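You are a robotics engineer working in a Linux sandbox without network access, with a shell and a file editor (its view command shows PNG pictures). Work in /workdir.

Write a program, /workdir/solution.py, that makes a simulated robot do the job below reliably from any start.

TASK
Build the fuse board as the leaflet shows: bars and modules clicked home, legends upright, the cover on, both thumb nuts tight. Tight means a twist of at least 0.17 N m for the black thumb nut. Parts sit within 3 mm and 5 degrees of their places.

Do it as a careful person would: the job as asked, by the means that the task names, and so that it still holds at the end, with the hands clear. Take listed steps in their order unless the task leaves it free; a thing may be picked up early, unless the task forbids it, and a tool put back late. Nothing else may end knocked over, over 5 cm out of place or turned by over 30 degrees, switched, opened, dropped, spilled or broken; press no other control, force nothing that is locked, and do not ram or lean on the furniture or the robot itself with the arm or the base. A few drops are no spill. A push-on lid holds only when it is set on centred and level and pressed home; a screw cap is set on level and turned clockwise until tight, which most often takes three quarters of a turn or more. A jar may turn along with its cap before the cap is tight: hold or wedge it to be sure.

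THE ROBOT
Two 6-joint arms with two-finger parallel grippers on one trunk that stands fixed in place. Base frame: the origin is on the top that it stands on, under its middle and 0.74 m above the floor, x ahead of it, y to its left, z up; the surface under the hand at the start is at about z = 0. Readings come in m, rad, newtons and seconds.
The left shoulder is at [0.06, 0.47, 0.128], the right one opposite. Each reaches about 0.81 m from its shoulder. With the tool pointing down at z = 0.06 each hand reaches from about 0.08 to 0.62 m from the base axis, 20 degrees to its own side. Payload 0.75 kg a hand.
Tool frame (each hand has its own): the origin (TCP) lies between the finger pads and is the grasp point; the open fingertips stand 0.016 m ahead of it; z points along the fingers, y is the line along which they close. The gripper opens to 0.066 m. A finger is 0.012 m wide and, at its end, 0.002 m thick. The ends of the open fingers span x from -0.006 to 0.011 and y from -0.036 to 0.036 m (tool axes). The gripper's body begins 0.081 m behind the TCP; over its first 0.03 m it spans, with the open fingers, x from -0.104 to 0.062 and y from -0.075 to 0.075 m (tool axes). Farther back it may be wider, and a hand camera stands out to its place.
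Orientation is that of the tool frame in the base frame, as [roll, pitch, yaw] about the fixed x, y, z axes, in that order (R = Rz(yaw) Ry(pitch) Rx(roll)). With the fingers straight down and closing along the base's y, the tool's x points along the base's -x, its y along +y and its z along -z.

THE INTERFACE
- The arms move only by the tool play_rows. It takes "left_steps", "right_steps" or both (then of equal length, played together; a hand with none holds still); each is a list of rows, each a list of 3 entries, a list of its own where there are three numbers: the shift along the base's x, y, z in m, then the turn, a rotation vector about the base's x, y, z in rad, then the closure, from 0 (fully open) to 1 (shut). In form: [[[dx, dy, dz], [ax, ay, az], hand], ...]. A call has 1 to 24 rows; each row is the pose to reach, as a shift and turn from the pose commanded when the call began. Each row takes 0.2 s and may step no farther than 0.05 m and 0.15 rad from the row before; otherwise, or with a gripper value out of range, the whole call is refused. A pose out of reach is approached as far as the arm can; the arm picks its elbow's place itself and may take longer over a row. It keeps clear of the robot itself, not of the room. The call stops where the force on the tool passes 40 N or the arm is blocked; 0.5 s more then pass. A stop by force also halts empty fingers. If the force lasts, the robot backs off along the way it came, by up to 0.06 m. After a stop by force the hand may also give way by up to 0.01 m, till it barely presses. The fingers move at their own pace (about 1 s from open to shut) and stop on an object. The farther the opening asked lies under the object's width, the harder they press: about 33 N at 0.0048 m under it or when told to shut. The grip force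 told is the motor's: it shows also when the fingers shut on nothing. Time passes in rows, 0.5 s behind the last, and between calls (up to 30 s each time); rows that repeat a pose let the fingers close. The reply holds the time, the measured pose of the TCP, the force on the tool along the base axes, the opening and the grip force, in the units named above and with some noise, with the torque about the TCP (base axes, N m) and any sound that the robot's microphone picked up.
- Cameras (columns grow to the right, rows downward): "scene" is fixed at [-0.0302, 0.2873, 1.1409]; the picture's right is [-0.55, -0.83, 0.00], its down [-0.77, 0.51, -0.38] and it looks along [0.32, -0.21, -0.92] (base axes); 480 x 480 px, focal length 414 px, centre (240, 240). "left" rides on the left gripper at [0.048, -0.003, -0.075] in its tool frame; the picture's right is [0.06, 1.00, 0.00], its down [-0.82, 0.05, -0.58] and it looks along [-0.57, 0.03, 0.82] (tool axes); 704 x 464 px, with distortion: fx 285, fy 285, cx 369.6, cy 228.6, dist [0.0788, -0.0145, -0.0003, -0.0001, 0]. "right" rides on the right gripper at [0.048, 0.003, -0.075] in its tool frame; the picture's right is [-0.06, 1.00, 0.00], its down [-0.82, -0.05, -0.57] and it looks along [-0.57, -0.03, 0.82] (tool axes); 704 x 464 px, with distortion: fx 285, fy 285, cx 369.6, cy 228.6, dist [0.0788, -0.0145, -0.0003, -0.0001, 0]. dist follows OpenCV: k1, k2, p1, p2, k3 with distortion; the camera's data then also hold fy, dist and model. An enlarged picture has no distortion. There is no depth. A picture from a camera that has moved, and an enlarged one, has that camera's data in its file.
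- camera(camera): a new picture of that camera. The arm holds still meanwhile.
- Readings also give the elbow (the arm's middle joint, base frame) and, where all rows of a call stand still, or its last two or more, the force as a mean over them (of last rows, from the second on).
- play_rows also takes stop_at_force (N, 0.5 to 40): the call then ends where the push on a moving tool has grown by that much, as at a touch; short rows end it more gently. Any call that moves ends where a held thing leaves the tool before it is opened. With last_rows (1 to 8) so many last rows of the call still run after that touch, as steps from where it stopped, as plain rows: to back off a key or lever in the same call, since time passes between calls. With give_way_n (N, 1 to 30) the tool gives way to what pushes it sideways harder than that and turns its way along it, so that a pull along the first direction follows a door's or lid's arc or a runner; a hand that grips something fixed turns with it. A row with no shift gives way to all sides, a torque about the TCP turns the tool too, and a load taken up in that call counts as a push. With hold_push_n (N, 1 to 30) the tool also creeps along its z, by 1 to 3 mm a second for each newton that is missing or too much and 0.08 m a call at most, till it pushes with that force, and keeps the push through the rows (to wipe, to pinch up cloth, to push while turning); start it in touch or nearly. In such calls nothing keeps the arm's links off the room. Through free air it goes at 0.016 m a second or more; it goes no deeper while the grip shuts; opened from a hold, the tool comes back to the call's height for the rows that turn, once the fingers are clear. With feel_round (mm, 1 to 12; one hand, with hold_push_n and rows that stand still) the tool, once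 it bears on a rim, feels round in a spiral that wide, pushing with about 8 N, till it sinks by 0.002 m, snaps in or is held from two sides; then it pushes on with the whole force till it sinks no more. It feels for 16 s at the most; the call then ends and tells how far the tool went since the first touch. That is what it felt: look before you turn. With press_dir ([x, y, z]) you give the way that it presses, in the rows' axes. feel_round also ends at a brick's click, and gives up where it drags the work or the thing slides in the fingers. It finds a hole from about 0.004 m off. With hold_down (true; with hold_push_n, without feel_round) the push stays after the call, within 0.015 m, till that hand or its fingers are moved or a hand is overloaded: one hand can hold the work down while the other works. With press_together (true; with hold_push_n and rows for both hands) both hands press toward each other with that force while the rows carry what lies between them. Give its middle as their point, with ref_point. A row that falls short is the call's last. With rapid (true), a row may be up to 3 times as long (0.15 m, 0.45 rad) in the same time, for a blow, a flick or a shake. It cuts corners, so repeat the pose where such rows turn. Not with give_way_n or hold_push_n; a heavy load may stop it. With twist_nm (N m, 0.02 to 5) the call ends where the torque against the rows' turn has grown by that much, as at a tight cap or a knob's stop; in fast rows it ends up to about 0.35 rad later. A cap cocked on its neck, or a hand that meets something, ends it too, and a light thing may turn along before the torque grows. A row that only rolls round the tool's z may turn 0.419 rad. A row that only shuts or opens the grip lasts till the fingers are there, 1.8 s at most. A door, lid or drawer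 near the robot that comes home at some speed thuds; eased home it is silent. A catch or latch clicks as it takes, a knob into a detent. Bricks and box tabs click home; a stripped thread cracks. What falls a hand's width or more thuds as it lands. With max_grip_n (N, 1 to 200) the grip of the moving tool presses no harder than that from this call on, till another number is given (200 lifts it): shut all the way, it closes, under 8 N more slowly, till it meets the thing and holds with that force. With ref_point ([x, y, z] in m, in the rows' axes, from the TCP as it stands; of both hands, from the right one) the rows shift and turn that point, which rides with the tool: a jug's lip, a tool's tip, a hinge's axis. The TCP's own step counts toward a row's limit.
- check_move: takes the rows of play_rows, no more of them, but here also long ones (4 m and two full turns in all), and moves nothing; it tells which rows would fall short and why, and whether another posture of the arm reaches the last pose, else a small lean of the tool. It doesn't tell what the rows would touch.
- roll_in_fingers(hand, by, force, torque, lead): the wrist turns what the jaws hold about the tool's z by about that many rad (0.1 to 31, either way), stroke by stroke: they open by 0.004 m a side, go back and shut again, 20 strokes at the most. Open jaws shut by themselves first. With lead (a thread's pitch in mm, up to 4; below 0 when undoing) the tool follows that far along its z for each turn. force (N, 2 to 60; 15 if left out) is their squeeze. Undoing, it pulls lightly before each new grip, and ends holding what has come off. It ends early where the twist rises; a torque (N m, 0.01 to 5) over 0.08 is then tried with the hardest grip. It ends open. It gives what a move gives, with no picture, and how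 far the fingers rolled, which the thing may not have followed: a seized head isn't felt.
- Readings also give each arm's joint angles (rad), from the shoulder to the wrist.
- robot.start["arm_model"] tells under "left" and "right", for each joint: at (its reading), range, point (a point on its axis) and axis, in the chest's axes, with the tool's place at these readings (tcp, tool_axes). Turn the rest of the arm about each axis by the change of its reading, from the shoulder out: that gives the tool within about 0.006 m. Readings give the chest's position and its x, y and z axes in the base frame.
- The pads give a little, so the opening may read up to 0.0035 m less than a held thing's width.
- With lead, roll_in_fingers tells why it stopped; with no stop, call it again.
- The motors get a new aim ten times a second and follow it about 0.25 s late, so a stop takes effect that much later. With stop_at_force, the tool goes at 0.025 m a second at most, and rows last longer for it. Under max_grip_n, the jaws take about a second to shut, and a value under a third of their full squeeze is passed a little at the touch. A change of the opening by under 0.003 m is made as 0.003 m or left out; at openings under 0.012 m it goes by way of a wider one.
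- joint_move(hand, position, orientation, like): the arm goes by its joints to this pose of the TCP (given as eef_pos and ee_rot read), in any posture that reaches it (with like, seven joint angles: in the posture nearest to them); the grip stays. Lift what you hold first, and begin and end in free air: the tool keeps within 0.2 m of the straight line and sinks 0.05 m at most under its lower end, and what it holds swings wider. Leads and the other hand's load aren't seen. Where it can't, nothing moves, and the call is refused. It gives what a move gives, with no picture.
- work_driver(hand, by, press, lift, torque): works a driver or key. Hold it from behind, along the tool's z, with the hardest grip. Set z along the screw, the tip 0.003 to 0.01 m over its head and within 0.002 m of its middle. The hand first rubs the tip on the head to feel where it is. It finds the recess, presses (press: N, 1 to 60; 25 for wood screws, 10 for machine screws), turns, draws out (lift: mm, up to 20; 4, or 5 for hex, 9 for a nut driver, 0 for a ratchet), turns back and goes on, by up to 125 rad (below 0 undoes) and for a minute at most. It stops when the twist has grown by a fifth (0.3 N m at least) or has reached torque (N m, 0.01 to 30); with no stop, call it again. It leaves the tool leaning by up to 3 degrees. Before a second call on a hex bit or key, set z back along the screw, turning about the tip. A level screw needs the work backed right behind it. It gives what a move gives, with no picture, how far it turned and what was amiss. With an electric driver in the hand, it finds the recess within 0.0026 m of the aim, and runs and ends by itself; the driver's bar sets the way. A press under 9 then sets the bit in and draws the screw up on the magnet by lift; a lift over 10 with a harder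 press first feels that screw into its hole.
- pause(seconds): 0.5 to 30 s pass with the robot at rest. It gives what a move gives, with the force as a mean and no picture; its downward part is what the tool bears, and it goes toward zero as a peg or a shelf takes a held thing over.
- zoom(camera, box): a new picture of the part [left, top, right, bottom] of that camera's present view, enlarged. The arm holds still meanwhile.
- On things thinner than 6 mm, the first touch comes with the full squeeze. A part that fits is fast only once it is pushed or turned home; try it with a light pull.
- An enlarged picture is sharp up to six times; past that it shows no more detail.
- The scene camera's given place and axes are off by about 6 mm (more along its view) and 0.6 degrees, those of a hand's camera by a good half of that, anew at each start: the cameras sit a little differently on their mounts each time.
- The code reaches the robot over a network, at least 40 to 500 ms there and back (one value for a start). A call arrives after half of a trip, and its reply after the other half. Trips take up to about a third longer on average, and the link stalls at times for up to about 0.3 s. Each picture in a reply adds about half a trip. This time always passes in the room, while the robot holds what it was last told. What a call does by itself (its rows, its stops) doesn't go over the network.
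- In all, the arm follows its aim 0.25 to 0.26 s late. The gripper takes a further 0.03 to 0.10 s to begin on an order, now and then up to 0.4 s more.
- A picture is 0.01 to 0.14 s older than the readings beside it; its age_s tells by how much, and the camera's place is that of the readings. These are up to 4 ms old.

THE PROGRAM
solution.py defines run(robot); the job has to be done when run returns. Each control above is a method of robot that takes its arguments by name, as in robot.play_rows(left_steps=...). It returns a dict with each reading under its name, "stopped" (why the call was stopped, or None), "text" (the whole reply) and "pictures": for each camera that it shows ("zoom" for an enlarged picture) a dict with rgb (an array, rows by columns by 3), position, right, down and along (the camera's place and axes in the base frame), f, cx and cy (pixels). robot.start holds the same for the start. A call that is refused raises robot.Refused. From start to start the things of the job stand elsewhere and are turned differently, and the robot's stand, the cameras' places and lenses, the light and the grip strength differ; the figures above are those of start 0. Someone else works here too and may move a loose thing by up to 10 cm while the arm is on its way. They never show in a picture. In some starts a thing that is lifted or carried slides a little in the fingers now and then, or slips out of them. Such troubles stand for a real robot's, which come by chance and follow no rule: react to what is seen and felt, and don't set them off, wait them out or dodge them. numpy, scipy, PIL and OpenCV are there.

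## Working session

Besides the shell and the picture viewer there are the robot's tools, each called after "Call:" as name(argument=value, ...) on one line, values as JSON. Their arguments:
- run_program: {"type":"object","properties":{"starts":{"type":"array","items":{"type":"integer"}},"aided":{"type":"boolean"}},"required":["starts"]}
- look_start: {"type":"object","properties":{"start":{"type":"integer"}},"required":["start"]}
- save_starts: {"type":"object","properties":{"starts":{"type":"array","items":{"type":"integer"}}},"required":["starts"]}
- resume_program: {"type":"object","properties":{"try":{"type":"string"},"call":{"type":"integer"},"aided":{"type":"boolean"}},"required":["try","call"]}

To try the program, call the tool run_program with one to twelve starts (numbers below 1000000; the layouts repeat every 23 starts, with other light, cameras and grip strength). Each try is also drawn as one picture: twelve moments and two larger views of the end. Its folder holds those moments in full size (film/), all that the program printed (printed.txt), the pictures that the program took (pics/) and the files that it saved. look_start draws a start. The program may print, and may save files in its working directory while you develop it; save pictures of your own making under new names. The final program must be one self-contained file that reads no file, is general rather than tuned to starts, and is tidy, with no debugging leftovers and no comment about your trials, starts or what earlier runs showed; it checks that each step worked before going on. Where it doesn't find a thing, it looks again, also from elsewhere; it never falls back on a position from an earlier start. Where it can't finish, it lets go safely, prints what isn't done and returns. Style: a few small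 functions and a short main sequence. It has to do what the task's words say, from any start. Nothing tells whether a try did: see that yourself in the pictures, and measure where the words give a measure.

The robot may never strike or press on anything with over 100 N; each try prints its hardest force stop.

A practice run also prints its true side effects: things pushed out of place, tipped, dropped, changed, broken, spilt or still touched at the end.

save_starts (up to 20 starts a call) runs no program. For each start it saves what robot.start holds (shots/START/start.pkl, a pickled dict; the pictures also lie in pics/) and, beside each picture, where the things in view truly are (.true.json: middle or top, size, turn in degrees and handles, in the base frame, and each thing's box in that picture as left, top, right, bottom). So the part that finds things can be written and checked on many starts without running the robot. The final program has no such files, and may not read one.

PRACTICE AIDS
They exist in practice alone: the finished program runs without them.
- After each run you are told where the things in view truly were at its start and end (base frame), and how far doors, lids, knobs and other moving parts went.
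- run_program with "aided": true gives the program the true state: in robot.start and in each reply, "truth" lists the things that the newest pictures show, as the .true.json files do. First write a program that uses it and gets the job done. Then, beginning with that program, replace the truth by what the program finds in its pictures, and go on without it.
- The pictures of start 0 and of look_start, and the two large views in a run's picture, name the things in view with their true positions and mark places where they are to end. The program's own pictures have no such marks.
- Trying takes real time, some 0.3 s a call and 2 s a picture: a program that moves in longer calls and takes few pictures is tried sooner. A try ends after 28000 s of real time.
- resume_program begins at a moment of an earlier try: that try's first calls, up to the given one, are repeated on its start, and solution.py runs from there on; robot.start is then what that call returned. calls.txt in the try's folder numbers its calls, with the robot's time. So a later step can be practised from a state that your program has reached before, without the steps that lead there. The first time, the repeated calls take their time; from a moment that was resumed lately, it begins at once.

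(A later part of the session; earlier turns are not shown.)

Call:
run_program(starts=[107,108,109,113,114,115,116,117,118,119], aided=false)

```text
start 107: the program ran to its end; ended at 1846 s after 818 calls; force stops 2, the hardest at 43 N; side effects: none; picture: runs/037_start107/film.png
truly, at the start (base frame, m): slide-in grommet middle [0.445, 0.449, 0.021], turned 25.0 degrees; slide-in grommet middle [0.486, 0.288, 0.021], turned 160.0 degrees; slide-in grommet middle [0.437, 0.313, 0.021], turned 41.0 degrees; slide-in grommet middle [0.461, 0.233, 0.021], turned -68.0 degrees; orange busbar middle [0.499, -0.372, 0.021], turned -78.0 degrees; fuse board cover middle [0.305, 0.345, 0.033], turned -90.0 degrees; blue neutral bar middle [0.447, 0.064, 0.016], turned 97.0 degrees; green earth bar middle [0.48, -0.021, 0.021], turned -90.0 degrees; red main switch middle [0.157, -0.03, 0.024], turned -180.0 degrees; white trip switch middle [0.405, -0.146, 0.027], turned -108.0 degrees; black breaker middle [0.37, -0.318, 0.047], turned -90.0 degrees; purple breaker middle [0.245, -0.22, 0.047], turned -90.0 degrees; purple breaker middle [0.37, -0.367, 0.047], turned -90.0 degrees; yellow breaker middle [0.245, -0.318, 0.047], turned -90.0 degrees; blue breaker middle [0.37, -0.269, 0.047], turned -90.0 degrees; blue breaker middle [0.245, -0.367, 0.047], turned -90.0 degrees
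truly, at the end (base frame, m): slide-in grommet middle [0.398, 0.132, 0.026], turned -90.0 degrees; slide-in grommet middle [0.398, 0.072, 0.026], turned -90.0 degrees; orange busbar middle [0.262, 0.042, 0.025], turned -90.0 degrees; fuse board cover middle [0.305, 0.04, 0.063], turned -90.0 degrees; blue neutral bar middle [0.366, 0.1, 0.025], turned 90.0 degrees; green earth bar middle [0.366, -0.016, 0.025], turned -90.0 degrees; red main switch middle [0.305, 0.131, 0.058], turned -90.0 degrees; white trip switch middle [0.305, 0.096, 0.058], turned -90.0 degrees; black breaker middle [0.305, 0.069, 0.058], turned -90.0 degrees; purple breaker middle [0.305, 0.051, 0.058], turned -90.0 degrees; purple breaker middle [0.305, 0.033, 0.058], turned -90.0 degrees; yellow breaker middle [0.305, 0.015, 0.058], turned -90.0 degrees; blue breaker middle [0.305, -0.003, 0.058], turned -90.0 degrees; blue breaker middle [0.305, -0.021, 0.058], turned -90.0 degrees; green breaker middle [0.305, -0.039, 0.058], turned -90.0 degrees; grey blank module middle [0.305, -0.057, 0.054], turned -90.0 degrees
The fuse board is built.

start 108: the program ran to its end; ended at 1390 s after 804 calls; force stops 2, the hardest at 43 N; side effects: none; picture: runs/037_start108/film.png
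truly, at the start (base frame, m): slide-in grommet middle [0.459, 0.432, 0.021], turned 35.0 degrees; slide-in grommet middle [0.466, 0.363, 0.021], turned -60.0 degrees; slide-in grommet middle [0.493, 0.315, 0.021], turned -44.0 degrees; slide-in grommet middle [0.453, 0.249, 0.021], turned 159.0 degrees; orange busbar middle [0.491, -0.352, 0.021], turned 94.0 degrees; fuse board cover middle [0.303, 0.461, 0.033], turned 104.0 degrees; blue neutral bar middle [0.449, 0.046, 0.016], turned 35.0 degrees; green earth bar middle [0.441, -0.03, 0.016], turned -50.0 degrees; red main switch middle [0.159, -0.143, 0.023], turned 179.0 degrees; white trip switch middle [0.37, -0.155, 0.047], turned -90.0 degrees; black breaker middle [0.37, -0.318, 0.047], turned -90.0 degrees; purple breaker middle [0.245, -0.22, 0.047], turned -90.0 degrees; purple breaker middle [0.37, -0.367, 0.047], turned -90.0 degrees; yellow breaker middle [0.245, -0.318, 0.047], turned -90.0 degrees; blue breaker middle [0.37, -0.269, 0.047], turned -90.0 degrees; blue breaker middle [0.245, -0.367, 0.047], turned -90.0 degrees
truly, at the end (base frame, m): slide-in grommet middle [0.4, 0.131, 0.026], turned -91.0 degrees; slide-in grommet middle [0.4, 0.071, 0.026], turned -90.0 degrees; slide-in grommet middle [0.4, 0.011, 0.026], turned -90.0 degrees; slide-in grommet middle [0.4, -0.05, 0.026], turned 91.0 degrees; orange busbar middle [0.264, 0.041, 0.025], turned -90.0 degrees; fuse board cover middle [0.289, 0.331, 0.033], turned -154.0 degrees; blue neutral bar middle [0.368, 0.099, 0.025], turned -90.0 degrees; green earth bar middle [0.368, -0.017, 0.025], turned -90.0 degrees; red main switch middle [0.307, 0.131, 0.058], turned -90.0 degrees; white trip switch middle [0.307, 0.095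, 0.058], turned -90.0 degrees; black breaker middle [0.307, 0.068, 0.058], turned -90.0 degrees; purple breaker middle [0.307, 0.05, 0.058], turned -90.0 degrees; purple breaker middle [0.307, 0.033, 0.058], turned -90.0 degrees; yellow breaker middle [0.307, 0.015, 0.058], turned -90.0 degrees; blue breaker middle [0.307, -0.004, 0.058], turned -90.0 degrees; blue breaker middle [0.321, -0.022, 0.059], turned -90.0 degrees
Stopped because the left arm fell short: stopped in row 13 (left hand): the force on the tool passed its limit at 43 N (the readings are from after the stop); the commanded pose is now the measured one. Not done: cover, thumb nut, thumb nut.

start 109: the program ran to its end; ended at 1579 s after 762 calls; force stops 2, the hardest at 43 N; side effects: none; picture: runs/037_start109/film.png
truly, at the start (base frame, m): slide-in grommet middle [0.507, 0.226, 0.021], turned 155.0 degrees; slide-in grommet middle [0.513, 0.332, 0.021], turned -74.0 degrees; slide-in grommet middle [0.434, 0.269, 0.021], turned 36.0 degrees; slide-in grommet middle [0.438, 0.168, 0.021], turned 10.0 degrees; orange busbar middle [0.479, -0.3, 0.021], turned -90.0 degrees; fuse board cover middle [0.305, 0.295, 0.033], turned -90.0 degrees; blue neutral bar middle [0.436, 0.005, 0.016], turned 71.0 degrees; green earth bar middle [0.456, -0.092, 0.016], turned 178.0 degrees; red main switch middle [0.164, -0.186, 0.024], turned 180.0 degrees; white trip switch middle [0.37, -0.205, 0.047], turned -90.0 degrees; black breaker middle [0.37, -0.368, 0.047], turned -90.0 degrees; purple breaker middle [0.245, -0.27, 0.047], turned -90.0 degrees; purple breaker middle [0.37, -0.417, 0.047], turned -90.0 degrees; yellow breaker middle [0.245, -0.368, 0.047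], turned -90.0 degrees; blue breaker middle [0.37, -0.319, 0.047], turned -90.0 degrees; blue breaker middle [0.245, -0.417, 0.047], turned -90.0 degrees
truly, at the end (base frame, m): slide-in grommet middle [0.397, 0.081, 0.026], turned -90.0 degrees; slide-in grommet middle [0.397, -0.099, 0.026], turned -90.0 degrees; orange busbar middle [0.261, -0.009, 0.025], turned -90.0 degrees; fuse board cover middle [0.304, -0.009, 0.063], turned -90.0 degrees; blue neutral bar middle [0.365, 0.049, 0.025], turned 90.0 degrees; green earth bar middle [0.365, -0.067, 0.025], turned -90.0 degrees; red main switch middle [0.304, 0.082, 0.058], turned -90.0 degrees; white trip switch middle [0.304, 0.046, 0.058], turned -90.0 degrees; purple breaker middle [0.304, -0.018, 0.058], turned -90.0 degrees; yellow breaker middle [0.304, -0.036, 0.058], turned -90.0 degrees; blue breaker middle [0.304, -0.054, 0.058], turned -90.0 degrees; blue breaker middle [0.304, -0.072, 0.058], turned -90.0 degrees; green breaker middle [0.304, -0.09, 0.058], turned -90.0 degrees; grey blank module middle [0.304, -0.108, 0.054], turned -90.0 degrees; black thumb nut middle [0.234, 0.103, 0.081], turned 77.0 degrees; black thumb nut middle [0.234, -0.121, 0.081], turned -89.0 degrees
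The fuse board is built.

start 113: the program ran to its end; ended at 1651 s after 774 calls; force stops 3, the hardest at 50 N; side effects: none; picture: runs/037_start113/film.png
truly, at the start (base frame, m): slide-in grommet middle [0.535, 0.304, 0.006], turned -122.0 degrees; slide-in grommet middle [0.458, 0.515, 0.012], turned 2.0 degrees; slide-in grommet middle [0.438, 0.436, 0.021], turned 118.0 degrees; slide-in grommet middle [0.431, 0.246, 0.021], turned -150.0 degrees; orange busbar middle [0.485, -0.317, 0.021], turned -93.0 degrees; fuse board cover middle [0.305, 0.345, 0.033], turned -90.0 degrees; blue neutral bar middle [0.458, 0.123, 0.016], turned -47.0 degrees; green earth bar middle [0.48, -0.021, 0.021], turned -90.0 degrees; red main switch middle [0.153, -0.15, 0.023], turned 180.0 degrees; white trip switch middle [0.37, -0.155, 0.047], turned -90.0 degrees; black breaker middle [0.37, -0.318, 0.047], turned -90.0 degrees; purple breaker middle [0.245, -0.22, 0.047], turned -90.0 degrees; purple breaker middle [0.37, -0.367, 0.047], turned -90.0 degrees; yellow breaker middle [0.245, -0.318, 0.047], turned -90.0 degrees; blue breaker middle [0.37, -0.269, 0.047], turned -90.0 degrees; blue breaker middle [0.245, -0.367, 0.047], turned -90.0 degrees
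truly, at the end (base frame, m): slide-in grommet middle [0.399, 0.132, 0.026], turned -90.0 degrees; slide-in grommet middle [0.399, 0.072, 0.026], turned 90.0 degrees; slide-in grommet middle [0.399, -0.049, 0.026], turned -90.0 degrees; orange busbar middle [0.264, 0.042, 0.025], turned -90.0 degrees; fuse board cover middle [0.307, 0.04, 0.063], turned -90.0 degrees; blue neutral bar middle [0.367, 0.1, 0.025], turned -91.0 degrees; green earth bar middle [0.367, -0.016, 0.025], turned -90.0 degrees; white trip switch middle [0.306, 0.096, 0.058], turned -90.0 degrees; black breaker middle [0.306, 0.069, 0.058], turned -90.0 degrees; purple breaker middle [0.306, 0.051, 0.058], turned -90.0 degrees; purple breaker middle [0.306, 0.033, 0.058], turned -90.0 degrees; yellow breaker middle [0.306, 0.015, 0.058], turned -90.0 degrees; blue breaker middle [0.306, -0.003, 0.058], turned -90.0 degrees; blue breaker middle [0.306, -0.021, 0.058], turned -90.0 degrees; green breaker middle [0.306, -0.039, 0.058], turned -90.0 degrees; grey blank module middle [0.306, -0.057, 0.054], turned -90.0 degrees
The fuse board is built.

start 114: the program ran to its end; ended at 1929 s after 786 calls; force stops 2, the hardest at 50 N; side effects: none; picture: runs/037_start114/film.png
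truly, at the start (base frame, m): slide-in grommet middle [0.433, 0.357, 0.021], turned 50.0 degrees; slide-in grommet middle [0.536, 0.441, 0.006], turned 130.0 degrees; slide-in grommet middle [0.497, 0.301, 0.021], turned -50.0 degrees; slide-in grommet middle [0.439, 0.255, 0.021], turned 166.0 degrees; orange busbar middle [0.504, -0.322, 0.021], turned -138.0 degrees; fuse board cover middle [0.305, 0.345, 0.033], turned -90.0 degrees; blue neutral bar middle [0.465, 0.146, 0.016], turned -9.0 degrees; green earth bar middle [0.48, -0.021, 0.021], turned -90.0 degrees; red main switch middle [0.245, -0.155, 0.047], turned -90.0 degrees; white trip switch middle [0.438, -0.121, 0.027], turned 114.0 degrees; black breaker middle [0.37, -0.318, 0.047], turned -90.0 degrees; purple breaker middle [0.245, -0.22, 0.047], turned -90.0 degrees; purple breaker middle [0.37, -0.367, 0.047], turned -90.0 degrees; yellow breaker middle [0.245, -0.318, 0.047], turned -90.0 degrees; blue breaker middle [0.37, -0.269, 0.047], turned -90.0 degrees; blue breaker middle [0.245, -0.367, 0.047], turned -90.0 degrees
truly, at the end (base frame, m): slide-in grommet middle [0.398, 0.072, 0.026], turned -90.0 degrees; slide-in grommet middle [0.398, 0.132, 0.026], turned -90.0 degrees; slide-in grommet middle [0.399, -0.048, 0.026], turned 90.0 degrees; orange busbar middle [0.262, 0.041, 0.025], turned -90.0 degrees; fuse board cover middle [0.305, 0.044, 0.063], turned -90.0 degrees; blue neutral bar middle [0.366, 0.1, 0.025], turned -90.0 degrees; green earth bar middle [0.366, -0.016, 0.025], turned -90.0 degrees; red main switch middle [0.305, 0.132, 0.058], turned -90.0 degrees; white trip switch middle [0.305, 0.096, 0.058], turned -90.0 degrees; black breaker middle [0.305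, 0.069, 0.058], turned -90.0 degrees; purple breaker middle [0.305, 0.051, 0.058], turned -90.0 degrees; purple breaker middle [0.304, 0.033, 0.058], turned -90.0 degrees; yellow breaker middle [0.305, 0.015, 0.058], turned -90.0 degrees; blue breaker middle [0.305, -0.003, 0.058], turned -90.0 degrees; blue breaker middle [0.305, -0.021, 0.058], turned -90.0 degrees; green breaker middle [0.305, -0.039, 0.058], turned -90.0 degrees
The fuse board is built.

start 115: the program ran to its end; ended at 1696 s after 713 calls; force stops 1, the hardest at 41 N; side effects: none; picture: runs/037_start115/film.png
truly, at the start (base frame, m): slide-in grommet middle [0.5, 0.437, 0.021], turned 35.0 degrees; slide-in grommet middle [0.44, 0.441, 0.021], turned -83.0 degrees; slide-in grommet middle [0.532, 0.315, 0.011], turned -137.0 degrees; slide-in grommet middle [0.492, 0.184, 0.021], turned 110.0 degrees; orange busbar middle [0.483, -0.339, 0.021], turned 110.0 degrees; fuse board cover middle [0.297, 0.362, 0.033], turned 78.0 degrees; blue neutral bar middle [0.485, 0.074, 0.016], turned 83.0 degrees; green earth bar middle [0.48, -0.021, 0.021], turned -90.0 degrees; red main switch middle [0.169, -0.129, 0.024], turned -180.0 degrees; white trip switch middle [0.37, -0.155, 0.047], turned -90.0 degrees; black breaker middle [0.37, -0.318, 0.047], turned -90.0 degrees; purple breaker middle [0.245, -0.22, 0.047], turned -90.0 degrees; purple breaker middle [0.37, -0.367, 0.047], turned -90.0 degrees; yellow breaker middle [0.245, -0.318, 0.047], turned -90.0 degrees; blue breaker middle [0.37, -0.269, 0.047], turned -90.0 degrees; blue breaker middle [0.245, -0.367, 0.047], turned -90.0 degrees
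truly, at the end (base frame, m): slide-in grommet middle [0.399, 0.072, 0.026], turned -90.0 degrees; slide-in grommet middle [0.399, 0.132, 0.026], turned -91.0 degrees; slide-in grommet middle [0.399, -0.049, 0.026], turned 90.0 degrees; orange busbar middle [0.263, 0.042, 0.025], turned -90.0 degrees; fuse board cover middle [0.306, 0.043, 0.063], turned -90.0 degrees; blue neutral bar middle [0.367, 0.1, 0.025], turned 90.0 degrees; green earth bar middle [0.367, -0.016, 0.025], turned -90.0 degrees; red main switch middle [0.305, 0.131, 0.058], turned -90.0 degrees; white trip switch middle [0.306, 0.096, 0.058], turned -90.0 degrees; black breaker middle [0.306, 0.069, 0.058], turned -90.0 degrees; purple breaker middle [0.306, 0.051, 0.058], turned -90.0 degrees; purple breaker middle [0.306, 0.033, 0.058], turned -90.0 degrees; yellow breaker middle [0.306, 0.015, 0.058], turned -90.0 degrees; blue breaker middle [0.306, -0.003, 0.058], turned -90.0 degrees; blue breaker middle [0.305, -0.021, 0.058], turned -90.0 degrees; green breaker middle [0.306, -0.039, 0.058], turned -90.0 degrees
The fuse board is built.

start 116: the program ran to its end; ended at 1752 s after 762 calls; force stops 0; side effects: none; picture: runs/037_start116/film.png
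truly, at the start (base frame, m): slide-in grommet middle [0.505, 0.297, 0.021], turned 79.0 degrees; slide-in grommet middle [0.452, 0.348, 0.021], turned -139.0 degrees; slide-in grommet middle [0.467, 0.487, 0.021], turned -144.0 degrees; slide-in grommet middle [0.5, 0.169, 0.021], turned 85.0 degrees; orange busbar middle [0.455, -0.295, 0.021], turned -84.0 degrees; fuse board cover middle [0.305, 0.345, 0.033], turned -90.0 degrees; blue neutral bar middle [0.48, 0.101, 0.021], turned -90.0 degrees; green earth bar middle [0.431, 0.095, 0.016], turned -100.0 degrees; red main switch middle [0.153, -0.07, 0.023], turned 151.0 degrees; white trip switch middle [0.376, -0.155, 0.027], turned -108.0 degrees; black breaker middle [0.37, -0.318, 0.047], turned -90.0 degrees; purple breaker middle [0.245, -0.22, 0.047], turned -90.0 degrees; purple breaker middle [0.37, -0.367, 0.047], turned -90.0 degrees; yellow breaker middle [0.245, -0.318, 0.047], turned -90.0 degrees; blue breaker middle [0.37, -0.269, 0.047], turned -90.0 degrees; blue breaker middle [0.245, -0.367, 0.047], turned -90.0 degrees
truly, at the end (base frame, m): slide-in grommet middle [0.398, 0.072, 0.026], turned 90.0 degrees; orange busbar middle [0.262, 0.041, 0.025], turned -90.0 degrees; fuse board cover middle [0.305, 0.04, 0.063], turned -90.0 degrees; blue neutral bar middle [0.366, 0.099, 0.025], turned -90.0 degrees; green earth bar middle [0.366, -0.017, 0.025], turned -90.0 degrees; red main switch middle [0.305, 0.131, 0.059], turned -90.0 degrees; white trip switch middle [0.305, 0.095, 0.058], turned -90.0 degrees; black breaker middle [0.305, 0.068, 0.058], turned -90.0 degrees; purple breaker middle [0.304, 0.05, 0.058], turned -90.0 degrees; purple breaker middle [0.305, 0.032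, 0.058], turned -90.0 degrees; yellow breaker middle [0.305, 0.014, 0.058], turned -90.0 degrees; blue breaker middle [0.305, -0.004, 0.058], turned -90.0 degrees; blue breaker middle [0.305, -0.022, 0.058], turned -90.0 degrees; green breaker middle [0.305, -0.04, 0.058], turned -90.0 degrees; grey blank module middle [0.305, -0.058, 0.054], turned -90.0 degrees; black thumb nut middle [0.235, 0.153, 0.081], turned 121.0 degrees
The fuse board is built.

start 117: the program ran to its end; ended at 1632 s after 770 calls; force stops 0; side effects: none; picture: runs/037_start117/film.png
truly, at the start (base frame, m): slide-in grommet middle [0.419, 0.402, 0.021], turned 90.0 degrees; slide-in grommet middle [0.485, 0.427, 0.021], turned 127.0 degrees; slide-in grommet middle [0.433, 0.271, 0.021], turned 92.0 degrees; slide-in grommet middle [0.475, 0.247, 0.021], turned -90.0 degrees; orange busbar middle [0.527, -0.303, 0.02], turned -166.0 degrees; fuse board cover middle [0.305, 0.345, 0.033], turned -90.0 degrees; blue neutral bar middle [0.442, 0.151, 0.016], turned 90.0 degrees; green earth bar middle [0.441, 0.047, 0.016], turned -79.0 degrees; red main switch middle [0.135, -0.184, 0.022], turned -178.0 degrees; white trip switch middle [0.37, -0.155, 0.047], turned -90.0 degrees; black breaker middle [0.37, -0.318, 0.047], turned -90.0 degrees; purple breaker middle [0.245, -0.22, 0.047], turned -90.0 degrees; purple breaker middle [0.37, -0.367, 0.047], turned -90.0 degrees; yellow breaker middle [0.245, -0.318, 0.047], turned -90.0 degrees; blue breaker middle [0.37, -0.269, 0.047], turned -90.0 degrees; blue breaker middle [0.245, -0.367, 0.047], turned -90.0 degrees
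truly, at the end (base frame, m): slide-in grommet middle [0.398, 0.071, 0.026], turned 90.0 degrees; slide-in grommet middle [0.399, -0.049, 0.026], turned -90.0 degrees; orange busbar middle [0.262, 0.04, 0.025], turned -90.0 degrees; fuse board cover middle [0.305, 0.039, 0.063], turned -90.0 degrees; blue neutral bar middle [0.366, 0.099, 0.025], turned -90.0 degrees; green earth bar middle [0.366, -0.017, 0.025], turned -90.0 degrees; red main switch middle [0.304, 0.13, 0.058], turned -90.0 degrees; white trip switch middle [0.305, 0.094, 0.058], turned -90.0 degrees; black breaker middle [0.305, 0.068, 0.058], turned -90.0 degrees; purple breaker middle [0.305, 0.05, 0.058], turned -90.0 degrees; purple breaker middle [0.305, 0.032, 0.058], turned -90.0 degrees; yellow breaker middle [0.305, 0.014, 0.058], turned -90.0 degrees; blue breaker middle [0.305, -0.004, 0.058], turned -90.0 degrees; blue breaker middle [0.305, -0.022, 0.058], turned -90.0 degrees; green breaker middle [0.305, -0.04, 0.058], turned -90.0 degrees; grey blank module middle [0.306, -0.058, 0.054], turned -90.0 degrees
The fuse board is built.

start 118: the program ran to its end; ended at 1864 s after 739 calls; force stops 3, the hardest at 44 N; side effects: none; picture: runs/037_start118/film.png
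truly, at the start (base frame, m): slide-in grommet middle [0.434, 0.456, 0.021], turned -74.0 degrees; slide-in grommet middle [0.509, 0.509, 0.006], turned 27.0 degrees; slide-in grommet middle [0.444, 0.318, 0.021], turned -36.0 degrees; slide-in grommet middle [0.426, 0.257, 0.021], turned -76.0 degrees; orange busbar middle [0.517, -0.344, 0.021], turned -118.0 degrees; fuse board cover middle [0.305, 0.345, 0.033], turned -90.0 degrees; blue neutral bar middle [0.461, 0.123, 0.016], turned 149.0 degrees; green earth bar middle [0.43, -0.02, 0.016], turned 89.0 degrees; red main switch middle [0.151, 0.049, 0.023], turned 180.0 degrees; white trip switch middle [0.349, -0.141, 0.027], turned 113.0 degrees; black breaker middle [0.37, -0.318, 0.047], turned -90.0 degrees; purple breaker middle [0.245, -0.22, 0.047], turned -90.0 degrees; purple breaker middle [0.37, -0.367, 0.047], turned -90.0 degrees; yellow breaker middle [0.245, -0.318, 0.047], turned -90.0 degrees; blue breaker middle [0.37, -0.269, 0.047], turned -90.0 degrees; blue breaker middle [0.245, -0.367, 0.047], turned -90.0 degrees
truly, at the end (base frame, m): slide-in grommet middle [0.398, 0.132, 0.026], turned -90.0 degrees; slide-in grommet middle [0.399, 0.012, 0.026], turned -90.0 degrees; slide-in grommet middle [0.399, -0.049, 0.026], turned 91.0 degrees; orange busbar middle [0.263, 0.041, 0.025], turned -89.0 degrees; fuse board cover middle [0.305, 0.04, 0.063], turned -90.0 degrees; blue neutral bar middle [0.366, 0.099, 0.025], turned 90.0 degrees; green earth bar middle [0.367, -0.017, 0.025], turned 90.0 degrees; red main switch middle [0.305, 0.131, 0.058], turned -90.0 degrees; white trip switch middle [0.305, 0.095, 0.058], turned -90.0 degrees; black breaker middle [0.306, 0.068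, 0.058], turned -90.0 degrees; purple breaker middle [0.305, 0.05, 0.058], turned -90.0 degrees; purple breaker middle [0.306, 0.032, 0.058], turned -90.0 degrees; yellow breaker middle [0.305, 0.014, 0.058], turned -90.0 degrees; blue breaker middle [0.306, -0.004, 0.058], turned -90.0 degrees; blue breaker middle [0.306, -0.022, 0.058], turned -90.0 degrees; green breaker middle [0.306, -0.04, 0.058], turned -90.0 degrees
The fuse board is built.

start 119: the program ran to its end; ended at 1721 s after 717 calls; force stops 0; side effects: none; picture: runs/037_start119/film.png
truly, at the start (base frame, m): slide-in grommet middle [0.441, 0.478, 0.021], turned 25.0 degrees; slide-in grommet middle [0.432, 0.306, 0.021], turned 109.0 degrees; slide-in grommet middle [0.511, 0.401, 0.021], turned 23.0 degrees; slide-in grommet middle [0.45, 0.246, 0.021], turned -143.0 degrees; orange busbar middle [0.273, -0.436, 0.013], turned -6.0 degrees; fuse board cover middle [0.305, 0.345, 0.033], turned -90.0 degrees; blue neutral bar middle [0.48, 0.101, 0.021], turned -90.0 degrees; green earth bar middle [0.469, -0.093, 0.016], turned 76.0 degrees; red main switch middle [0.152, -0.135, 0.022], turned 180.0 degrees; white trip switch middle [0.37, -0.155, 0.047], turned -90.0 degrees; black breaker middle [0.37, -0.318, 0.047], turned -90.0 degrees; purple breaker middle [0.245, -0.22, 0.047], turned -90.0 degrees; purple breaker middle [0.37, -0.367, 0.047], turned -90.0 degrees; yellow breaker middle [0.245, -0.318, 0.047], turned -90.0 degrees; blue breaker middle [0.37, -0.269, 0.047], turned -90.0 degrees; blue breaker middle [0.245, -0.367, 0.047], turned -90.0 degrees
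truly, at the end (base frame, m): slide-in grommet middle [0.398, 0.131, 0.026], turned -90.0 degrees; slide-in grommet middle [0.398, 0.011, 0.026], turned 90.0 degrees; fuse board cover middle [0.305, 0.04, 0.063], turned -90.0 degrees; blue neutral bar middle [0.366, 0.099, 0.025], turned -90.0 degrees; green earth bar middle [0.366, -0.017, 0.025], turned 90.0 degrees; red main switch middle [0.305, 0.13, 0.058], turned -90.0 degrees; white trip switch middle [0.305, 0.095, 0.058], turned -90.0 degrees; black breaker middle [0.304, 0.068, 0.058], turned -90.0 degrees; purple breaker middle [0.305, 0.05, 0.058], turned -90.0 degrees; purple breaker middle [0.305, 0.032, 0.058], turned -90.0 degrees; yellow breaker middle [0.305, 0.014, 0.058], turned -90.0 degrees; blue breaker middle [0.305, -0.004, 0.058], turned -90.0 degrees; blue breaker middle [0.304, -0.022, 0.058], turned -90.0 degrees; green breaker middle [0.305, -0.04, 0.058], turned -90.0 degrees; grey blank module middle [0.305, -0.058, 0.054], turned -90.0 degrees; black thumb nut middle [0.235, 0.153, 0.081], turned 57.0 degrees
The fuse board is built.
```

```bash
cd /workdir && ls runs/037_start108 && cat runs/037_start108/printed.txt | cut -c1-400 && wc -l runs/037_start108/calls.txt && ls runs/037_start108/pics | wc -l
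```

```text
calls.txt
film
film.png
pics
printed.txt
solution.py
Stopped because the left arm fell short: stopped in row 13 (left hand): the force on the tool passed its limit at 43 N (the readings are from after the stop); the commanded pose is now the measured one. Not done: cover, thumb nut, thumb nut.
804 runs/037_start108/calls.txt
390
```

View /workdir/runs/037_start108/film.png

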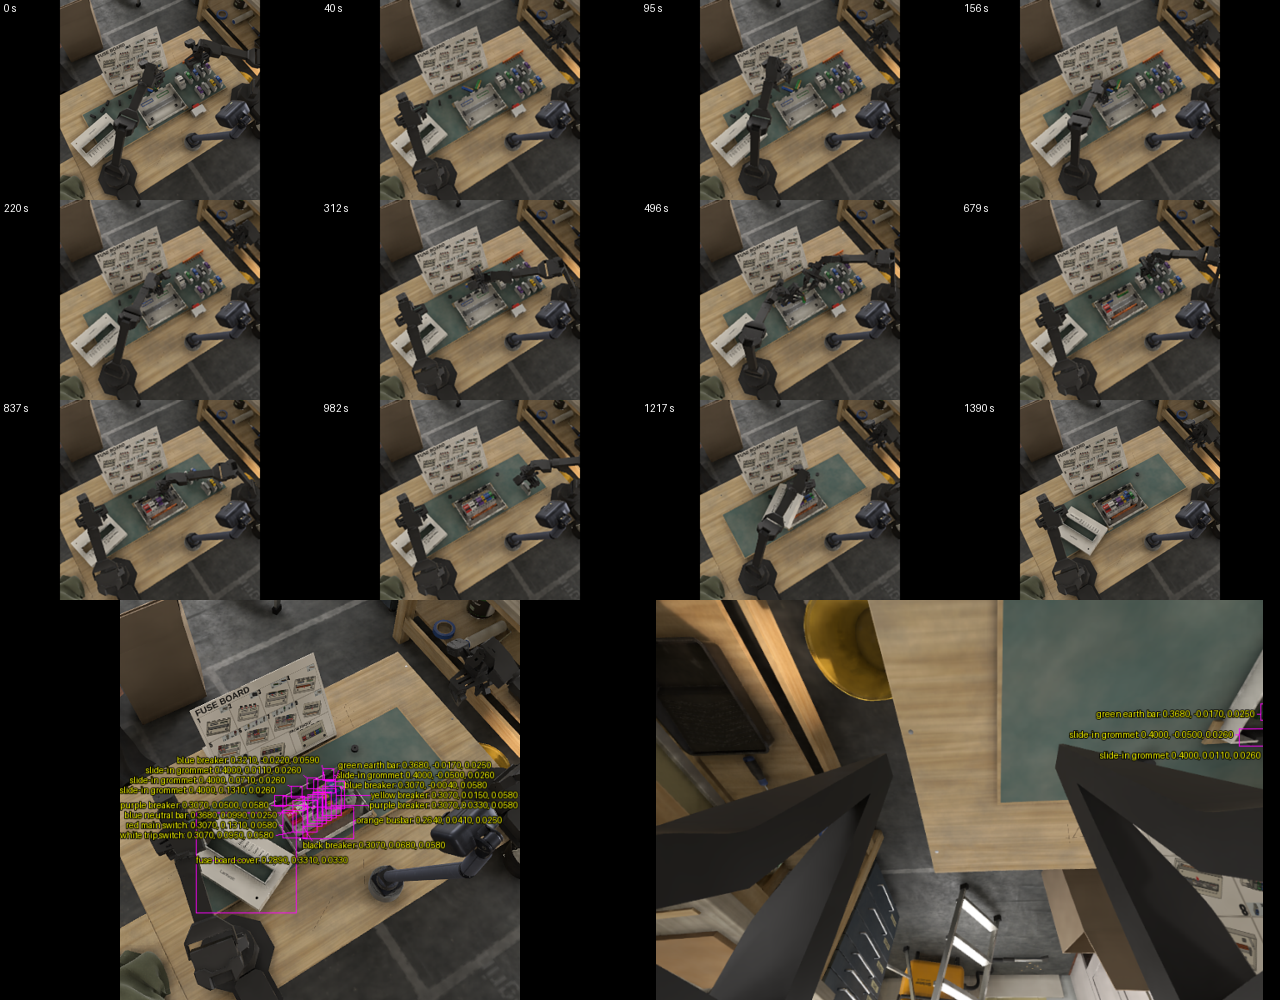

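```bash
cd /workdir && sed -n 1,3p runs/037_start108/calls.txt | cut -c1-300; echo; awk 'NR>=520 && NR<=700' runs/037_start108/calls.txt | cut -c1-170
```

```text
1 0.9 s joint_move
2 3.3 s play_rows
3 4.2 s joint_move

520 899.5 s play_rows
521 899.7 s zoom
522 900.8 s play_rows
523 902.5 s play_rows
524 905.0 s play_rows
525 905.8 s play_rows
526 908.3 s play_rows
527 909.4 s play_rows
528 910.2 s play_rows
529 911.3 s play_rows
530 913.0 s play_rows
531 916.3 s play_rows
532 916.5 s zoom
533 918.0 s play_rows
534 919.0 s play_rows
535 919.2 s zoom
536 921.3 s play_rows
537 923.0 s play_rows
538 924.7 s play_rows
539 928.3 s play_rows
540 928.4 s zoom
541 931.0 s play_rows
542 931.1 s zoom
543 932.2 s play_rows
544 933.9 s play_rows
545 936.4 s play_rows
546 937.2 s play_rows
547 939.7 s play_rows
548 940.6 s play_rows
549 941.5 s play_rows
550 943.4 s play_rows
551 945.0 s play_rows
552 947.9 s play_rows
553 948.2 s zoom
554 950.4 s play_rows
555 951.7 s play_rows
556 951.8 s zoom
557 954.0 s play_rows
558 955.8 s play_rows
559 957.4 s play_rows
560 960.0 s play_rows
561 960.1 s zoom
562 962.5 s play_rows
563 962.6 s zoom
564 963.7 s play_rows
565 965.4 s play_rows
566 966.3 s play_rows
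567 967.1 s play_rows
568 968.8 s play_rows
569 971.3 s play_rows
570 972.1 s play_rows
571 973.0 s play_rows
572 974.1 s play_rows
573 975.7 s play_rows
574 978.6 s play_rows
575 978.7 s zoom
576 981.0 s play_rows
577 982.0 s play_rows
578 982.2 s zoom
579 984.2 s play_rows
580 986.0 s play_rows
581 987.6 s play_rows
582 990.4 s play_rows
583 990.6 s zoom
584 993.0 s play_rows
585 993.1 s zoom
586 994.3 s play_rows
587 996.0 s play_rows
588 996.8 s play_rows
589 997.7 s play_rows
590 999.3 s play_rows
591 1002.0 s play_rows
592 1003.0 s play_rows
593 1005.5 s play_rows
594 1006.3 s play_rows
595 1007.2 s play_rows
596 1009.1 s play_rows
597 1010.9 s play_rows
598 1015.0 s play_rows
599 1019.1 s play_rows
600 1019.3 s zoom
601 1020.6 s play_rows
602 1022.1 s play_rows
603 1022.2 s zoom
604 1024.3 s play_rows
605 1025.9 s play_rows
606 1027.5 s play_rows
607 1031.8 s play_rows
608 1034.9 s play_rows
609 1035.8 s joint_move
610 1036.6 s play_rows
611 1037.9 s play_rows
612 1038.8 s play_rows
613 1040.8 s play_rows
614 1042.1 s play_rows
615 1042.3 s zoom
616 1044.5 s play_rows
617 1044.6 s zoom
618 1046.6 s play_rows
619 1046.7 s zoom
620 1050.0 s play_rows
621 1050.1 s zoom
622 1062.1 s play_rows
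623 1062.3 s zoom
624 1064.2 s play_rows
625 1066.1 s play_rows
626 1066.3 s zoom
627 1069.2 s play_rows
628 1070.9 s play_rows
629 1071.7 s play_rows
630 1073.4 s play_rows
631 1075.0 s play_rows
632 1075.9 s play_rows
633 1076.8 s play_rows
634 1080.2 s play_rows
635 1080.3 s zoom
636 1082.8 s play_rows
637 1082.9 s zoom
638 1085.3 s play_rows
639 1085.5 s zoom
640 1088.1 s play_rows
641 1088.2 s zoom
642 1098.1 s play_rows
643 1098.2 s zoom
644 1100.1 s play_rows
645 1101.5 s play_rows
646 1101.7 s zoom
647 1104.8 s play_rows
648 1105.7 s play_rows
649 1107.2 s play_rows
650 1108.9 s play_rows
651 1110.4 s play_rows
652 1111.3 s joint_move
653 1112.2 s play_rows
654 1113.4 s play_rows
655 1114.3 s play_rows
656 1116.6 s play_rows
657 1118.0 s play_rows
658 1118.2 s zoom
659 1119.7 s play_rows
660 1120.0 s zoom
661 1121.8 s play_rows
662 1122.0 s zoom
663 1123.8 s play_rows
664 1124.0 s zoom
665 1134.8 s play_rows
666 1137.9 s play_rows
667 1138.1 s zoom
668 1139.7 s play_rows
669 1140.5 s play_rows
670 1143.7 s play_rows
671 1146.9 s play_rows
672 1147.0 s zoom
673 1150.6 s play_rows
674 1154.5 s play_rows
675 1155.7 s play_rows
676 1155.9 s zoom
677 1158.5 s play_rows
678 1158.6 s zoom
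679 1160.6 s play_rows
680 1160.7 s zoom
681 1168.9 s play_rows
682 1171.8 s play_rows
683 1172.0 s zoom
684 1173.7 s play_rows
685 1176.0 s play_rows
686 1176.1 s zoom
687 1178.5 s play_rows
688 1179.4 s play_rows
689 1181.1 s play_rows
690 1181.9 s play_rows
691 1183.6 s play_rows
692 1185.2 s play_rows
693 1186.1 s play_rows
694 1187.0 s play_rows
695 1188.9 s play_rows
696 1189.0 s zoom
697 1190.8 s play_rows
698 1190.9 s zoom
699 1193.2 s play_rows
700 1193.3 s zoom
```

```bash
cd /workdir && cat src/j_work.py
```

```text
# ---------------------------------------------------------------- handling

NUT_TORQUE = .3     # N m; at least .17 is asked for


def reach(bench, arm, T):
    travel(bench, arm, arm.joints(T))


def hover(bench, arm, part, T, opening):
    """Takes the hand to high over the tool pose T, and measures the part between the open fingers."""
    park(bench, bench.other(arm))
    reach(bench, arm, hovers(T, opening)[0])
    if arm.opening < .02:
        arm.open_to(.04)
    see_part(bench, arm, part)


def approach(arm, T):
    arm.move(arm.line(T, .007))
    if apart(T, arm.tool())[0] > 2 * MM:
        arm.move(arm.line(T))
    LOG("at grasp", gap(T, arm.tool()) / U)


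def close_on(pick, part):
    arm, grasp = pick.arm, pick.grasp
    approach(arm, part.T @ grasp.G)
    arm.open_to(0)
    LOG("width", arm.opening / MM, grasp.width / MM)
    if not -.005 < arm.opening - grasp.width < .003:
        let_go(arm, pick.opening)
        raise Setback(f"the fingers missed the {part.kind.name}")
    arm.held, arm.grip = part, grasp.G


def let_go(arm, opening, back=.03):
    """Opens the hand where it is and draws it back along the fingers."""
    arm.relax()
    if arm.held:
        arm.held.T, arm.held = arm.tool() @ inv(arm.grip), None
    arm.open_to(opening)
    arm.withdraw(-back * arm.tool()[:3, 2])


def pick_up(planner, pick):
    bench, part, arm = planner.bench, planner.part, pick.arm
    LOG("pick", part.kind.name, arm.side, lean(part.T @ pick.grasp.G) / DEG, apply(pick.grasp.G, PAD) / MM, pick.grasp.G[:3, 2], pick.opening)
    hover(bench, arm, part, part.T @ pick.grasp.G, pick.opening)
    opening = planner.opening(arm, pick.grasp, part.T) or planner.opening(arm, pick.grasp, part.T, 1.5 * MM)
    if not opening:
        raise Setback(f"the hand has no room at the {part.kind.name}")
    arm.open_to(opening)
    arm.move(arm.line(hovers(part.T @ pick.grasp.G, opening)[1]))
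    see_part(bench, arm, part)
    try:
        close_on(pick, part)
    except Setback:
        lose(bench, part)
        raise
    arm.withdraw(.03 * Z)


def set_down(bench, arm, T):
    """Leaves the held part on the bench at pose T."""
    part, opening = arm.held, arm.opening + .014
    LOG("set down", T[:3, 3] / MM, lean(T @ arm.grip) / DEG)
    reach(bench, arm, shifted(T, .03 * Z) @ arm.grip)
    see_load(bench, arm)
    arm.move(arm.line(shifted(T, .005 * Z) @ arm.grip))
    arm.follow(arm.line(shifted(T, -.003 * Z) @ arm.grip, .002))
    LOG("down", gap(T @ arm.grip, arm.tool()) / U)
    let_go(arm, opening)
    part.T = T


def hand_over(bench, give, take, T):
    """Passes the held part to the other hand at pose T."""
    part = give.arm.held
    LOG("hand over", T[:3, 3] / MM, apply(take.grasp.G, PAD) / MM, take.grasp.G[:3, 2])
    reach(bench, give.arm, T @ give.arm.grip)
    see_load(bench, give.arm)
    reach(bench, take.arm, part.T @ take.grasp.G @ pose(-.07 * Z))
    take.arm.open_to(take.opening)
    see_part(bench, take.arm, part)
    take.arm.move(take.arm.line(part.T @ take.grasp.G @ pose(-.03 * Z)))
    see_part(bench, take.arm, part)
    close_on(take, part)
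    let_go(give.arm, give.opening, .07)
    park(bench, give.arm)


def shove(planner):
    """Pushes a part with the shut fingertips to where there is more room. Tells whether there was a way to."""
    bench, part, plan = planner.bench, planner.part, planner.next_shove()
    if plan is None:
        return False
    arm, T, way = plan
    LOG("shove", part.kind.name, arm.side, way / MM, lean(T) / DEG)
    before = apply(part.T, part.kind.shape.middle)
    hover(bench, arm, part, T, 0)
    T = shifted(T, (apply(part.T, part.kind.shape.middle) - before) * [1, 1, 0])
    arm.open_to(0)
    arm.move(arm.line(hovers(T, 0)[1]) + [arm.joints(T)])
    arm.drag(shifted(T, way + 3 * MM * normalised(way)), 2)
    let_go(arm, 0)
    part.T = shifted(part.T, way)
    lose(bench, part)
    return True


def set_box_back(bench, T):
    """Takes the box, which rides on its jig at pose T, by a wall at its high side and sets it down in the jig."""
    def way_back(grasp):
        return gap(T @ grasp.G, bench.box @ grasp.G)[:3]

    planner = Planner(bench, Part(BOX_KIND, T), bench.box)
    for arm, grasp, opening in planner.picks(bench.box, lambda arm, grasp: 300 * way_back(grasp)[2] - grasp.cost):
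        LOG("box back", arm.side, apply(grasp.G, PAD) / MM, lean(grasp.G) / DEG, opening, way_back(grasp) / MM)
        high, low = hovers(T @ grasp.G, opening)
        park(bench, bench.other(arm))
        reach(bench, arm, high)
        arm.open_to(opening)
        arm.move(arm.line(low))
        approach(arm, T @ grasp.G)
        arm.open_to(0)
        home = shifted(arm.tool(), way_back(grasp))
        try:
            arm.drag(shifted(home, .012 * Z), 4)
            arm.drag(shifted(home, -.003 * Z), 1)
        finally:
            let_go(arm, opening)
        return


def settle_box(bench):
    """Sees to it that the box stands down in its jig, going by what the arms had learnt before it was shaken."""
    corners = block(-135, 135, -95, 95, 0, 0) * MM
    for arm in bench.arms:
        arm.error, arm.doubt = arm.trusted
    for arm in bench.arms * 3:
        with suppress(Setback):
            T = see_box(bench, arm)
            off = apply(T, corners) - apply(bench.box, corners)
            if abs(off).max() < .006 and off[:, 2].max() < .004:
                break
            set_box_back(bench, T)
    for arm in bench.arms:
        arm.loosen()
    bench.shaken = False


def move_aside(planner, suits):
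    """Puts a part where it suits better, or else shoves it. Tells whether there was a way to do either."""
    move = planner.by_the_bench(planner.part.T, planner.kind.rests, suits)
    if move is None:
        return shove(planner)
    pick_up(planner, move.pick)
    set_down(planner.bench, move.pick.arm, move.goal)
    return True


def make_room(bench, part, T):
    """Moves away one of the loose parts that lie close to this part when it is at pose T: the nearest, if it can."""
    rooms = [(clearance([(other.kind.shape, other.T)], [(part.kind.shape, T)], .08), other)
             for other in bench.loose(part)]
    for room, other in sorted(rooms, key=first):
        if room < .08 and move_aside(Planner(bench, other, other.T), lambda place: apart(place, T)[0] > .1):
            return
    lose(bench, part)
    raise Setback(f"there is no room to handle the {part.kind.name}")


def fetch(bench, kind, seat):
    """Gets a part into a hand that can seat it, turning it on the bench or between the hands if need be.

    Gives the arm and the pose that the part is to take.
    """
    for _ in range(8):
        part = locate(bench, kind, seat)
        part.tries += 1
        if part.tries > 4:
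            lose(bench, part)
            continue
        if kind.shape is GROMMET and abs(part.T[2, 2]) < .5:
            see_aslant(bench, nearest_arm(bench, part.T[:3, 3]), part, part.T[:3, 2])
            part.sure = True
        planner = Planner(bench, part, seat)
        if not planner.seat_is_free():
            make_room(bench, part, seat)
            continue
        move = planner.next_move()
        if move is None:
            if part.sure and not shove(planner):
                make_room(bench, part, part.T)
            lose(bench, part)
            continue
        pick_up(planner, move.pick)
        if move.handover:
            hand_over(bench, move.pick, *move.handover)
            return move.handover[0].arm, move.goal
        if move.seats:
            return move.pick.arm, move.goal
        set_down(bench, move.pick.arm, move.goal)
    raise Setback(f"the {kind.name} cannot be got into a grip that seats it")


def miss(arm, target):
    """How far the held part's corners are from the target at most, along and across it, and how high it is."""
    shape, T = arm.held.kind.shape, inv(target) @ arm.tool() @ inv(arm.grip)
    corners = block(*np.c_[shape.low, shape.high].ravel()[:4], 0, 0)
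    return np.r_[abs(apply(T, corners) - corners)[:, :2].max(0), T[2, 3]]


def bring(bench, arm, target):
    """Takes the held part to a little over its seat, measuring on the way how it lies in the hand."""
    part = arm.held
    reach(bench, arm, over(bench, part.kind, target, CRUISE - target[2, 3]) @ arm.grip)
    see_load(bench, arm)
    if not Planner(bench, part, target).clear_way(arm, Grasp(arm.grip, arm.opening + MM), target, 2.5 * MM):
        raise Setback(f"the {part.kind.name} lies badly in the hand")
    arm.move(arm.line(over(bench, part.kind, target, part.kind.entry + .012) @ arm.grip))
    see_load(bench, arm)


def rub(arm, T):
    """Slides the held part round and round pose T, ever wider, and rocks it about the vertical."""
    twist = .6 * MM / arm.held.kind.shape.radius
    steps = [r * np.r_[MM * np.cos(4 * r), MM * np.sin(4 * r), 0, 0, 0, twist * np.sin(1.6 * r)]
             for r in [*np.linspace(1, 5, 20), 0]]
    arm.follow([arm.joints(moved(T, step) @ arm.grip) for step in steps])


def line_up(bench, arm, target, look_first):
    """Takes the held part to just over the mouth of its seat."""
    above = over(bench, arm.held.kind, target, arm.held.kind.entry + .004)
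    arm.move(arm.line(above @ arm.grip))
    if look_first:
        see_load(bench, arm)
        arm.move(arm.line(above @ arm.grip))
    LOG("above", gap(above @ arm.grip, arm.tool()) / U)


def release(arm, target):
    arm.held.T, arm.held = target, None
    let_go(arm, release_opening(arm.opening + .002))


def offset(part, target):
    """How far aside of its seat, and how high over it, the part lies."""
    off = apply(part.T, part.kind.shape.middle) - apply(target, part.kind.shape.middle)
    LOG("left", off / MM)
    return np.array([np.linalg.norm(off[:2]), off[2]])


def check_home(bench, arm, part, target):
    """Makes sure by sight that the part lies on its seat; in doubt it is looked at from the side too."""
    def home():
        return (offset(part, target) < [.004, .0025]).all() and apart(part.T, target)[1] < 5 * DEG

    view = see_part(bench, arm, part)
    if not home():
        see_aslant(bench, arm, part, X, view)
    if not home():
        raise Setback(f"the {part.kind.name} is not home")
    part.T, part.seated = target, True


def point_at(bench, point):
    """An arm, and a tool pose at which its shut fingertips are at the point."""
    for arm, T in easiest(bench.arms, pointing(point, (.2, .4))):
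        if passable(arm, [T, *hovers(T, 0)], 0, bench.things(), 1.5 * MM):
            return arm, T
    raise Setback("the fingertips have no room")


def press_home(bench, part, seat):
    """Presses on a part that stands in the mouth of its seat with the shut fingertips. Tells whether it clicked."""
    def in_mouth():
        askew = min(apart(part.T, T)[1] for T in part.kind.alike(seat))
        return (offset(part, seat) < [.004, .007]).all() and askew < 8 * DEG

    if not bench.clicked() and in_mouth():
        arm, T = point_at(bench, apply(seat, part.kind.top) + .01 * Z)
        hover(bench, arm, part, T, 0)
        if in_mouth():
            arm.open_to(0)
            approach(arm, T)
            arm.follow(arm.line(shifted(T, -.01 * Z), .0025))
            for newtons in (16, 24, 31, 37, 44):
                if not bench.clicked():
                    arm.push(shifted(T, -.01 * Z), newtons)
                    LOG("pressed", newtons, gap(shifted(T, -.01 * Z), arm.tool()) / U, bench.clicked())
            let_go(arm, 0)
    if bench.clicked():
        part.T, part.seated = seat, True
    return part.seated


def click_in(bench, arm, target):
    """Lowers the held part till it stands well on its seat, and pushes it ever harder till it is heard to click.

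    A part that is held by one end would tilt and jam: it is let go and pressed in the middle.
    """
    part, home = arm.held, over(bench, arm.held.kind, target, 0)
    by_one_end, hardest, pushed = abs(apply(arm.grip, PAD)[:2]).max() > .02, [37, 40, 44, 48], False
    for attempt in range(16):
        bench.shaken |= pushed
        line_up(bench, arm, target, pushed or attempt % 4 == 3)
        arm.follow(arm.line(shifted(home, -.002 * Z) @ arm.grip, .0025))
        LOG("peck", miss(arm, home) / MM, gap(home, arm.tool() @ inv(arm.grip)) / U, arm.force)
        along, across, high = miss(arm, home)
        pushed = bool(high < .002 or max(along, across) < part.kind.play * (1 + attempt / 12))
        for newtons in () if not pushed else (12,) if by_one_end else (16, 24, 31, hardest.pop(0)):
            if not bench.clicked():
                arm.push(home @ arm.grip, newtons)
                LOG("pushed", newtons, gap(target, arm.tool() @ inv(arm.grip)) / U, bench.clicked())
        if not pushed:
            arm.relax()
        if bench.clicked() or pushed and by_one_end:
            release(arm, target)
            if press_home(bench, part, target):
                return
        if not (hardest and arm.held):
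            break
    raise Setback(f"the {part.kind.name} does not click home")


def slip_in(bench, arm, target, depth):
    """Lowers the held part by this much into the mouth of its seat, feeling about while it comes down on the rim."""
    kind = arm.held.kind
    mouth, below = (shifted(target, (kind.entry - down) * Z) for down in (0, max(depth, .007)))
    for attempt in range(8):
        line_up(bench, arm, target, attempt > 0)
        arm.follow(arm.line(below @ arm.grip, .0025))
        LOG("peck", miss(arm, mouth) / MM, gap(mouth, arm.tool() @ inv(arm.grip)) / U, arm.force)
        if miss(arm, mouth)[2] > -.6 * depth:
            rub(arm, shifted(mouth, -.007 * Z))
            arm.follow(arm.line(below @ arm.grip, .0025))
            LOG("rubbed", miss(arm, mouth) / MM, arm.force)
        if miss(arm, mouth)[2] < .2 * MM * attempt - .6 * depth:
            return
    raise Setback(f"the {kind.name} does not go into its seat")


def slide_home(bench, arm, target):
    """Slides the held part down till it lies on its seat, and checks that by sight."""
    part = arm.held
    slip_in(bench, arm, target, .012)
    arm.follow(arm.line(target @ arm.grip, .003))
    for newtons in (10, 20):
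        arm.push(target @ arm.grip, newtons)
        LOG("pushed", newtons, gap(target, arm.tool() @ inv(arm.grip)) / U)
        if miss(arm, target)[2] < 1.5 * MM:
            break
    release(arm, target)
    check_home(bench, arm, part, target)


def set_on_stud(bench, arm, target):
    slip_in(bench, arm, target, .0045)
    release(arm, shifted(target, .005 * Z))


def tighten(bench, nut, seat):
    """Turns a nut on its stud clockwise till it is tight and seen to lie on the cover."""
    arm, tight = nearest_arm(bench, seat[:3, 3]), False
    grips = [pose(.02 * Z, rot(Z * yaw * DEG) @ rot(X * np.pi)) for yaw in range(0, 360, 30)]
    grip = min(grips, key=lambda grip: strain(arm, shifted(grip, seat[:3, 3])))
    for _ in range(14):
        reach(bench, arm, shifted(grip, nut.T[:3, 3] + .03 * Z))
        arm.open_to(.04)
        see_part(bench, arm, nut)
        aside, high = offset(nut, seat)
        if aside > .007:
            raise Setback("the thumb nut is not on its stud")
        if tight and high < .0025:
            nut.T, nut.seated = seat, True
            return
        approach(arm, shifted(grip, nut.T[:3, 3]))
        arm.closure = .4
        reply = arm.call("roll_in_fingers", hand=arm.side, by=31, force=20, torque=NUT_TORQUE, lead=1.0)
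        tight = "twist" in str(reply["stopped"])
        LOG("rolled", (arm.tool()[:3, 3] - seat[:3, 3]) / MM, lean(arm.tool()) / DEG, arm.opening)
        let_go(arm, .04)
    raise Setback("the thumb nut does not get tight")


def mount(bench, kind, seat):
    """Gets a part of this kind home in this seat."""
    def parts_there():
        return [part for part in bench.parts
                if part.kind is kind and (abs(part.T - seat)[:3, 3] < [.005, .005, .009]).all()]

    if bench.shaken:
        settle_box(bench)
    for arm in bench.arms:
        arm.trusted = arm.error, arm.doubt
    if not (any(part.seated or kind is NUT_KIND for part in parts_there())
            or kind.play and press_home(bench, locate(bench, kind, seat), seat)):
        arm, target = fetch(bench, kind, seat)
        bring(bench, arm, target)
        (click_in if kind.play else set_on_stud if kind is NUT_KIND else slide_home)(bench, arm, target)
    if kind is NUT_KIND:
        tighten(bench, parts_there()[0], seat)
    bench.shaken |= "pop" in bench.sounds
    bench.sounds.clear()


def put_away(bench, arm):
    """Leaves the held part on the bench: upright if it can be, else anyhow, and at need from a little height."""
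    part, shape = arm.held, arm.held.kind.shape
    arm.withdraw(max(0, CRUISE - lowest(load(arm, arm.tool()))) * Z)
    park(bench, bench.other(arm))
    planner, grasp = Planner(bench, part, part.T), Grasp(arm.grip, arm.opening)
    rests = UPRIGHT + sorted(ON_X + ON_Y + UPSIDE_DOWN, key=lambda R: abs(R[2]) @ (shape.high - shape.low))
    as_held = rot(Y * np.pi) @ arm.grip[:3, :3].T
    for drop, R in [*itertools.product((0, .005), rests), (.002, as_held), (.015, as_held)]:
        for T in planner.resting_places(arm, grasp, [R], drop):
            set_down(bench, arm, T)
            return lose(bench, part) if drop else None
    raise Setback(f"no place to put the {part.kind.name} down")


def free_hand(bench, arm):
    """Puts down what the hand holds, or notes where it fell. A part that has clicked home is left there."""
    arm.relax()
    part = arm.held
    if part and arm.opening < .002:
        part.T, arm.held = arm.tool() @ inv(arm.grip), None
        lose(bench, part)
        arm.open_to(.03)
    elif part and bench.clicked():
        let_go(arm, release_opening(arm.opening + .002))
    elif part and bench.other(arm).held is part:
        let_go(arm, arm.opening + .01, .07)
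    elif part:
        put_away(bench, arm)


def persist(bench, job, *arguments, tries=10):
    """Does a job; after a setback it frees the hands and starts anew, with ever more whim in the choice of grasps."""
    for attempt in range(tries):
        bench.whim = .25 * max(0, attempt - 1)
        try:
            for arm in bench.arms if attempt else ():
                free_hand(bench, arm)
            return job(bench, *arguments)
        except Setback as setback:
            LOG("SETBACK", setback)
            bench.shaken |= job is mount
            if attempt == tries - 1:
                raise


def stage_nuts(bench):
    """Moves the nuts that the finished board would keep the hands from."""
    nuts = sorted((part for part in bench.loose() if part.kind is NUT_KIND), key=lambda part: -part.T[1, 3])
    board = copy.copy(bench)
    board.parts = [Part(kind, bench.box @ seat) for kind in KINDS[:-1] for seat in kind.seats] + nuts
    for nut, seat in zip(nuts, NUT_KIND.seats):
        later = Planner(board, nut, bench.box @ seat)
        if not later.directly(nut.T):
            move_aside(Planner(bench, nut, later.seat), later.directly)
```

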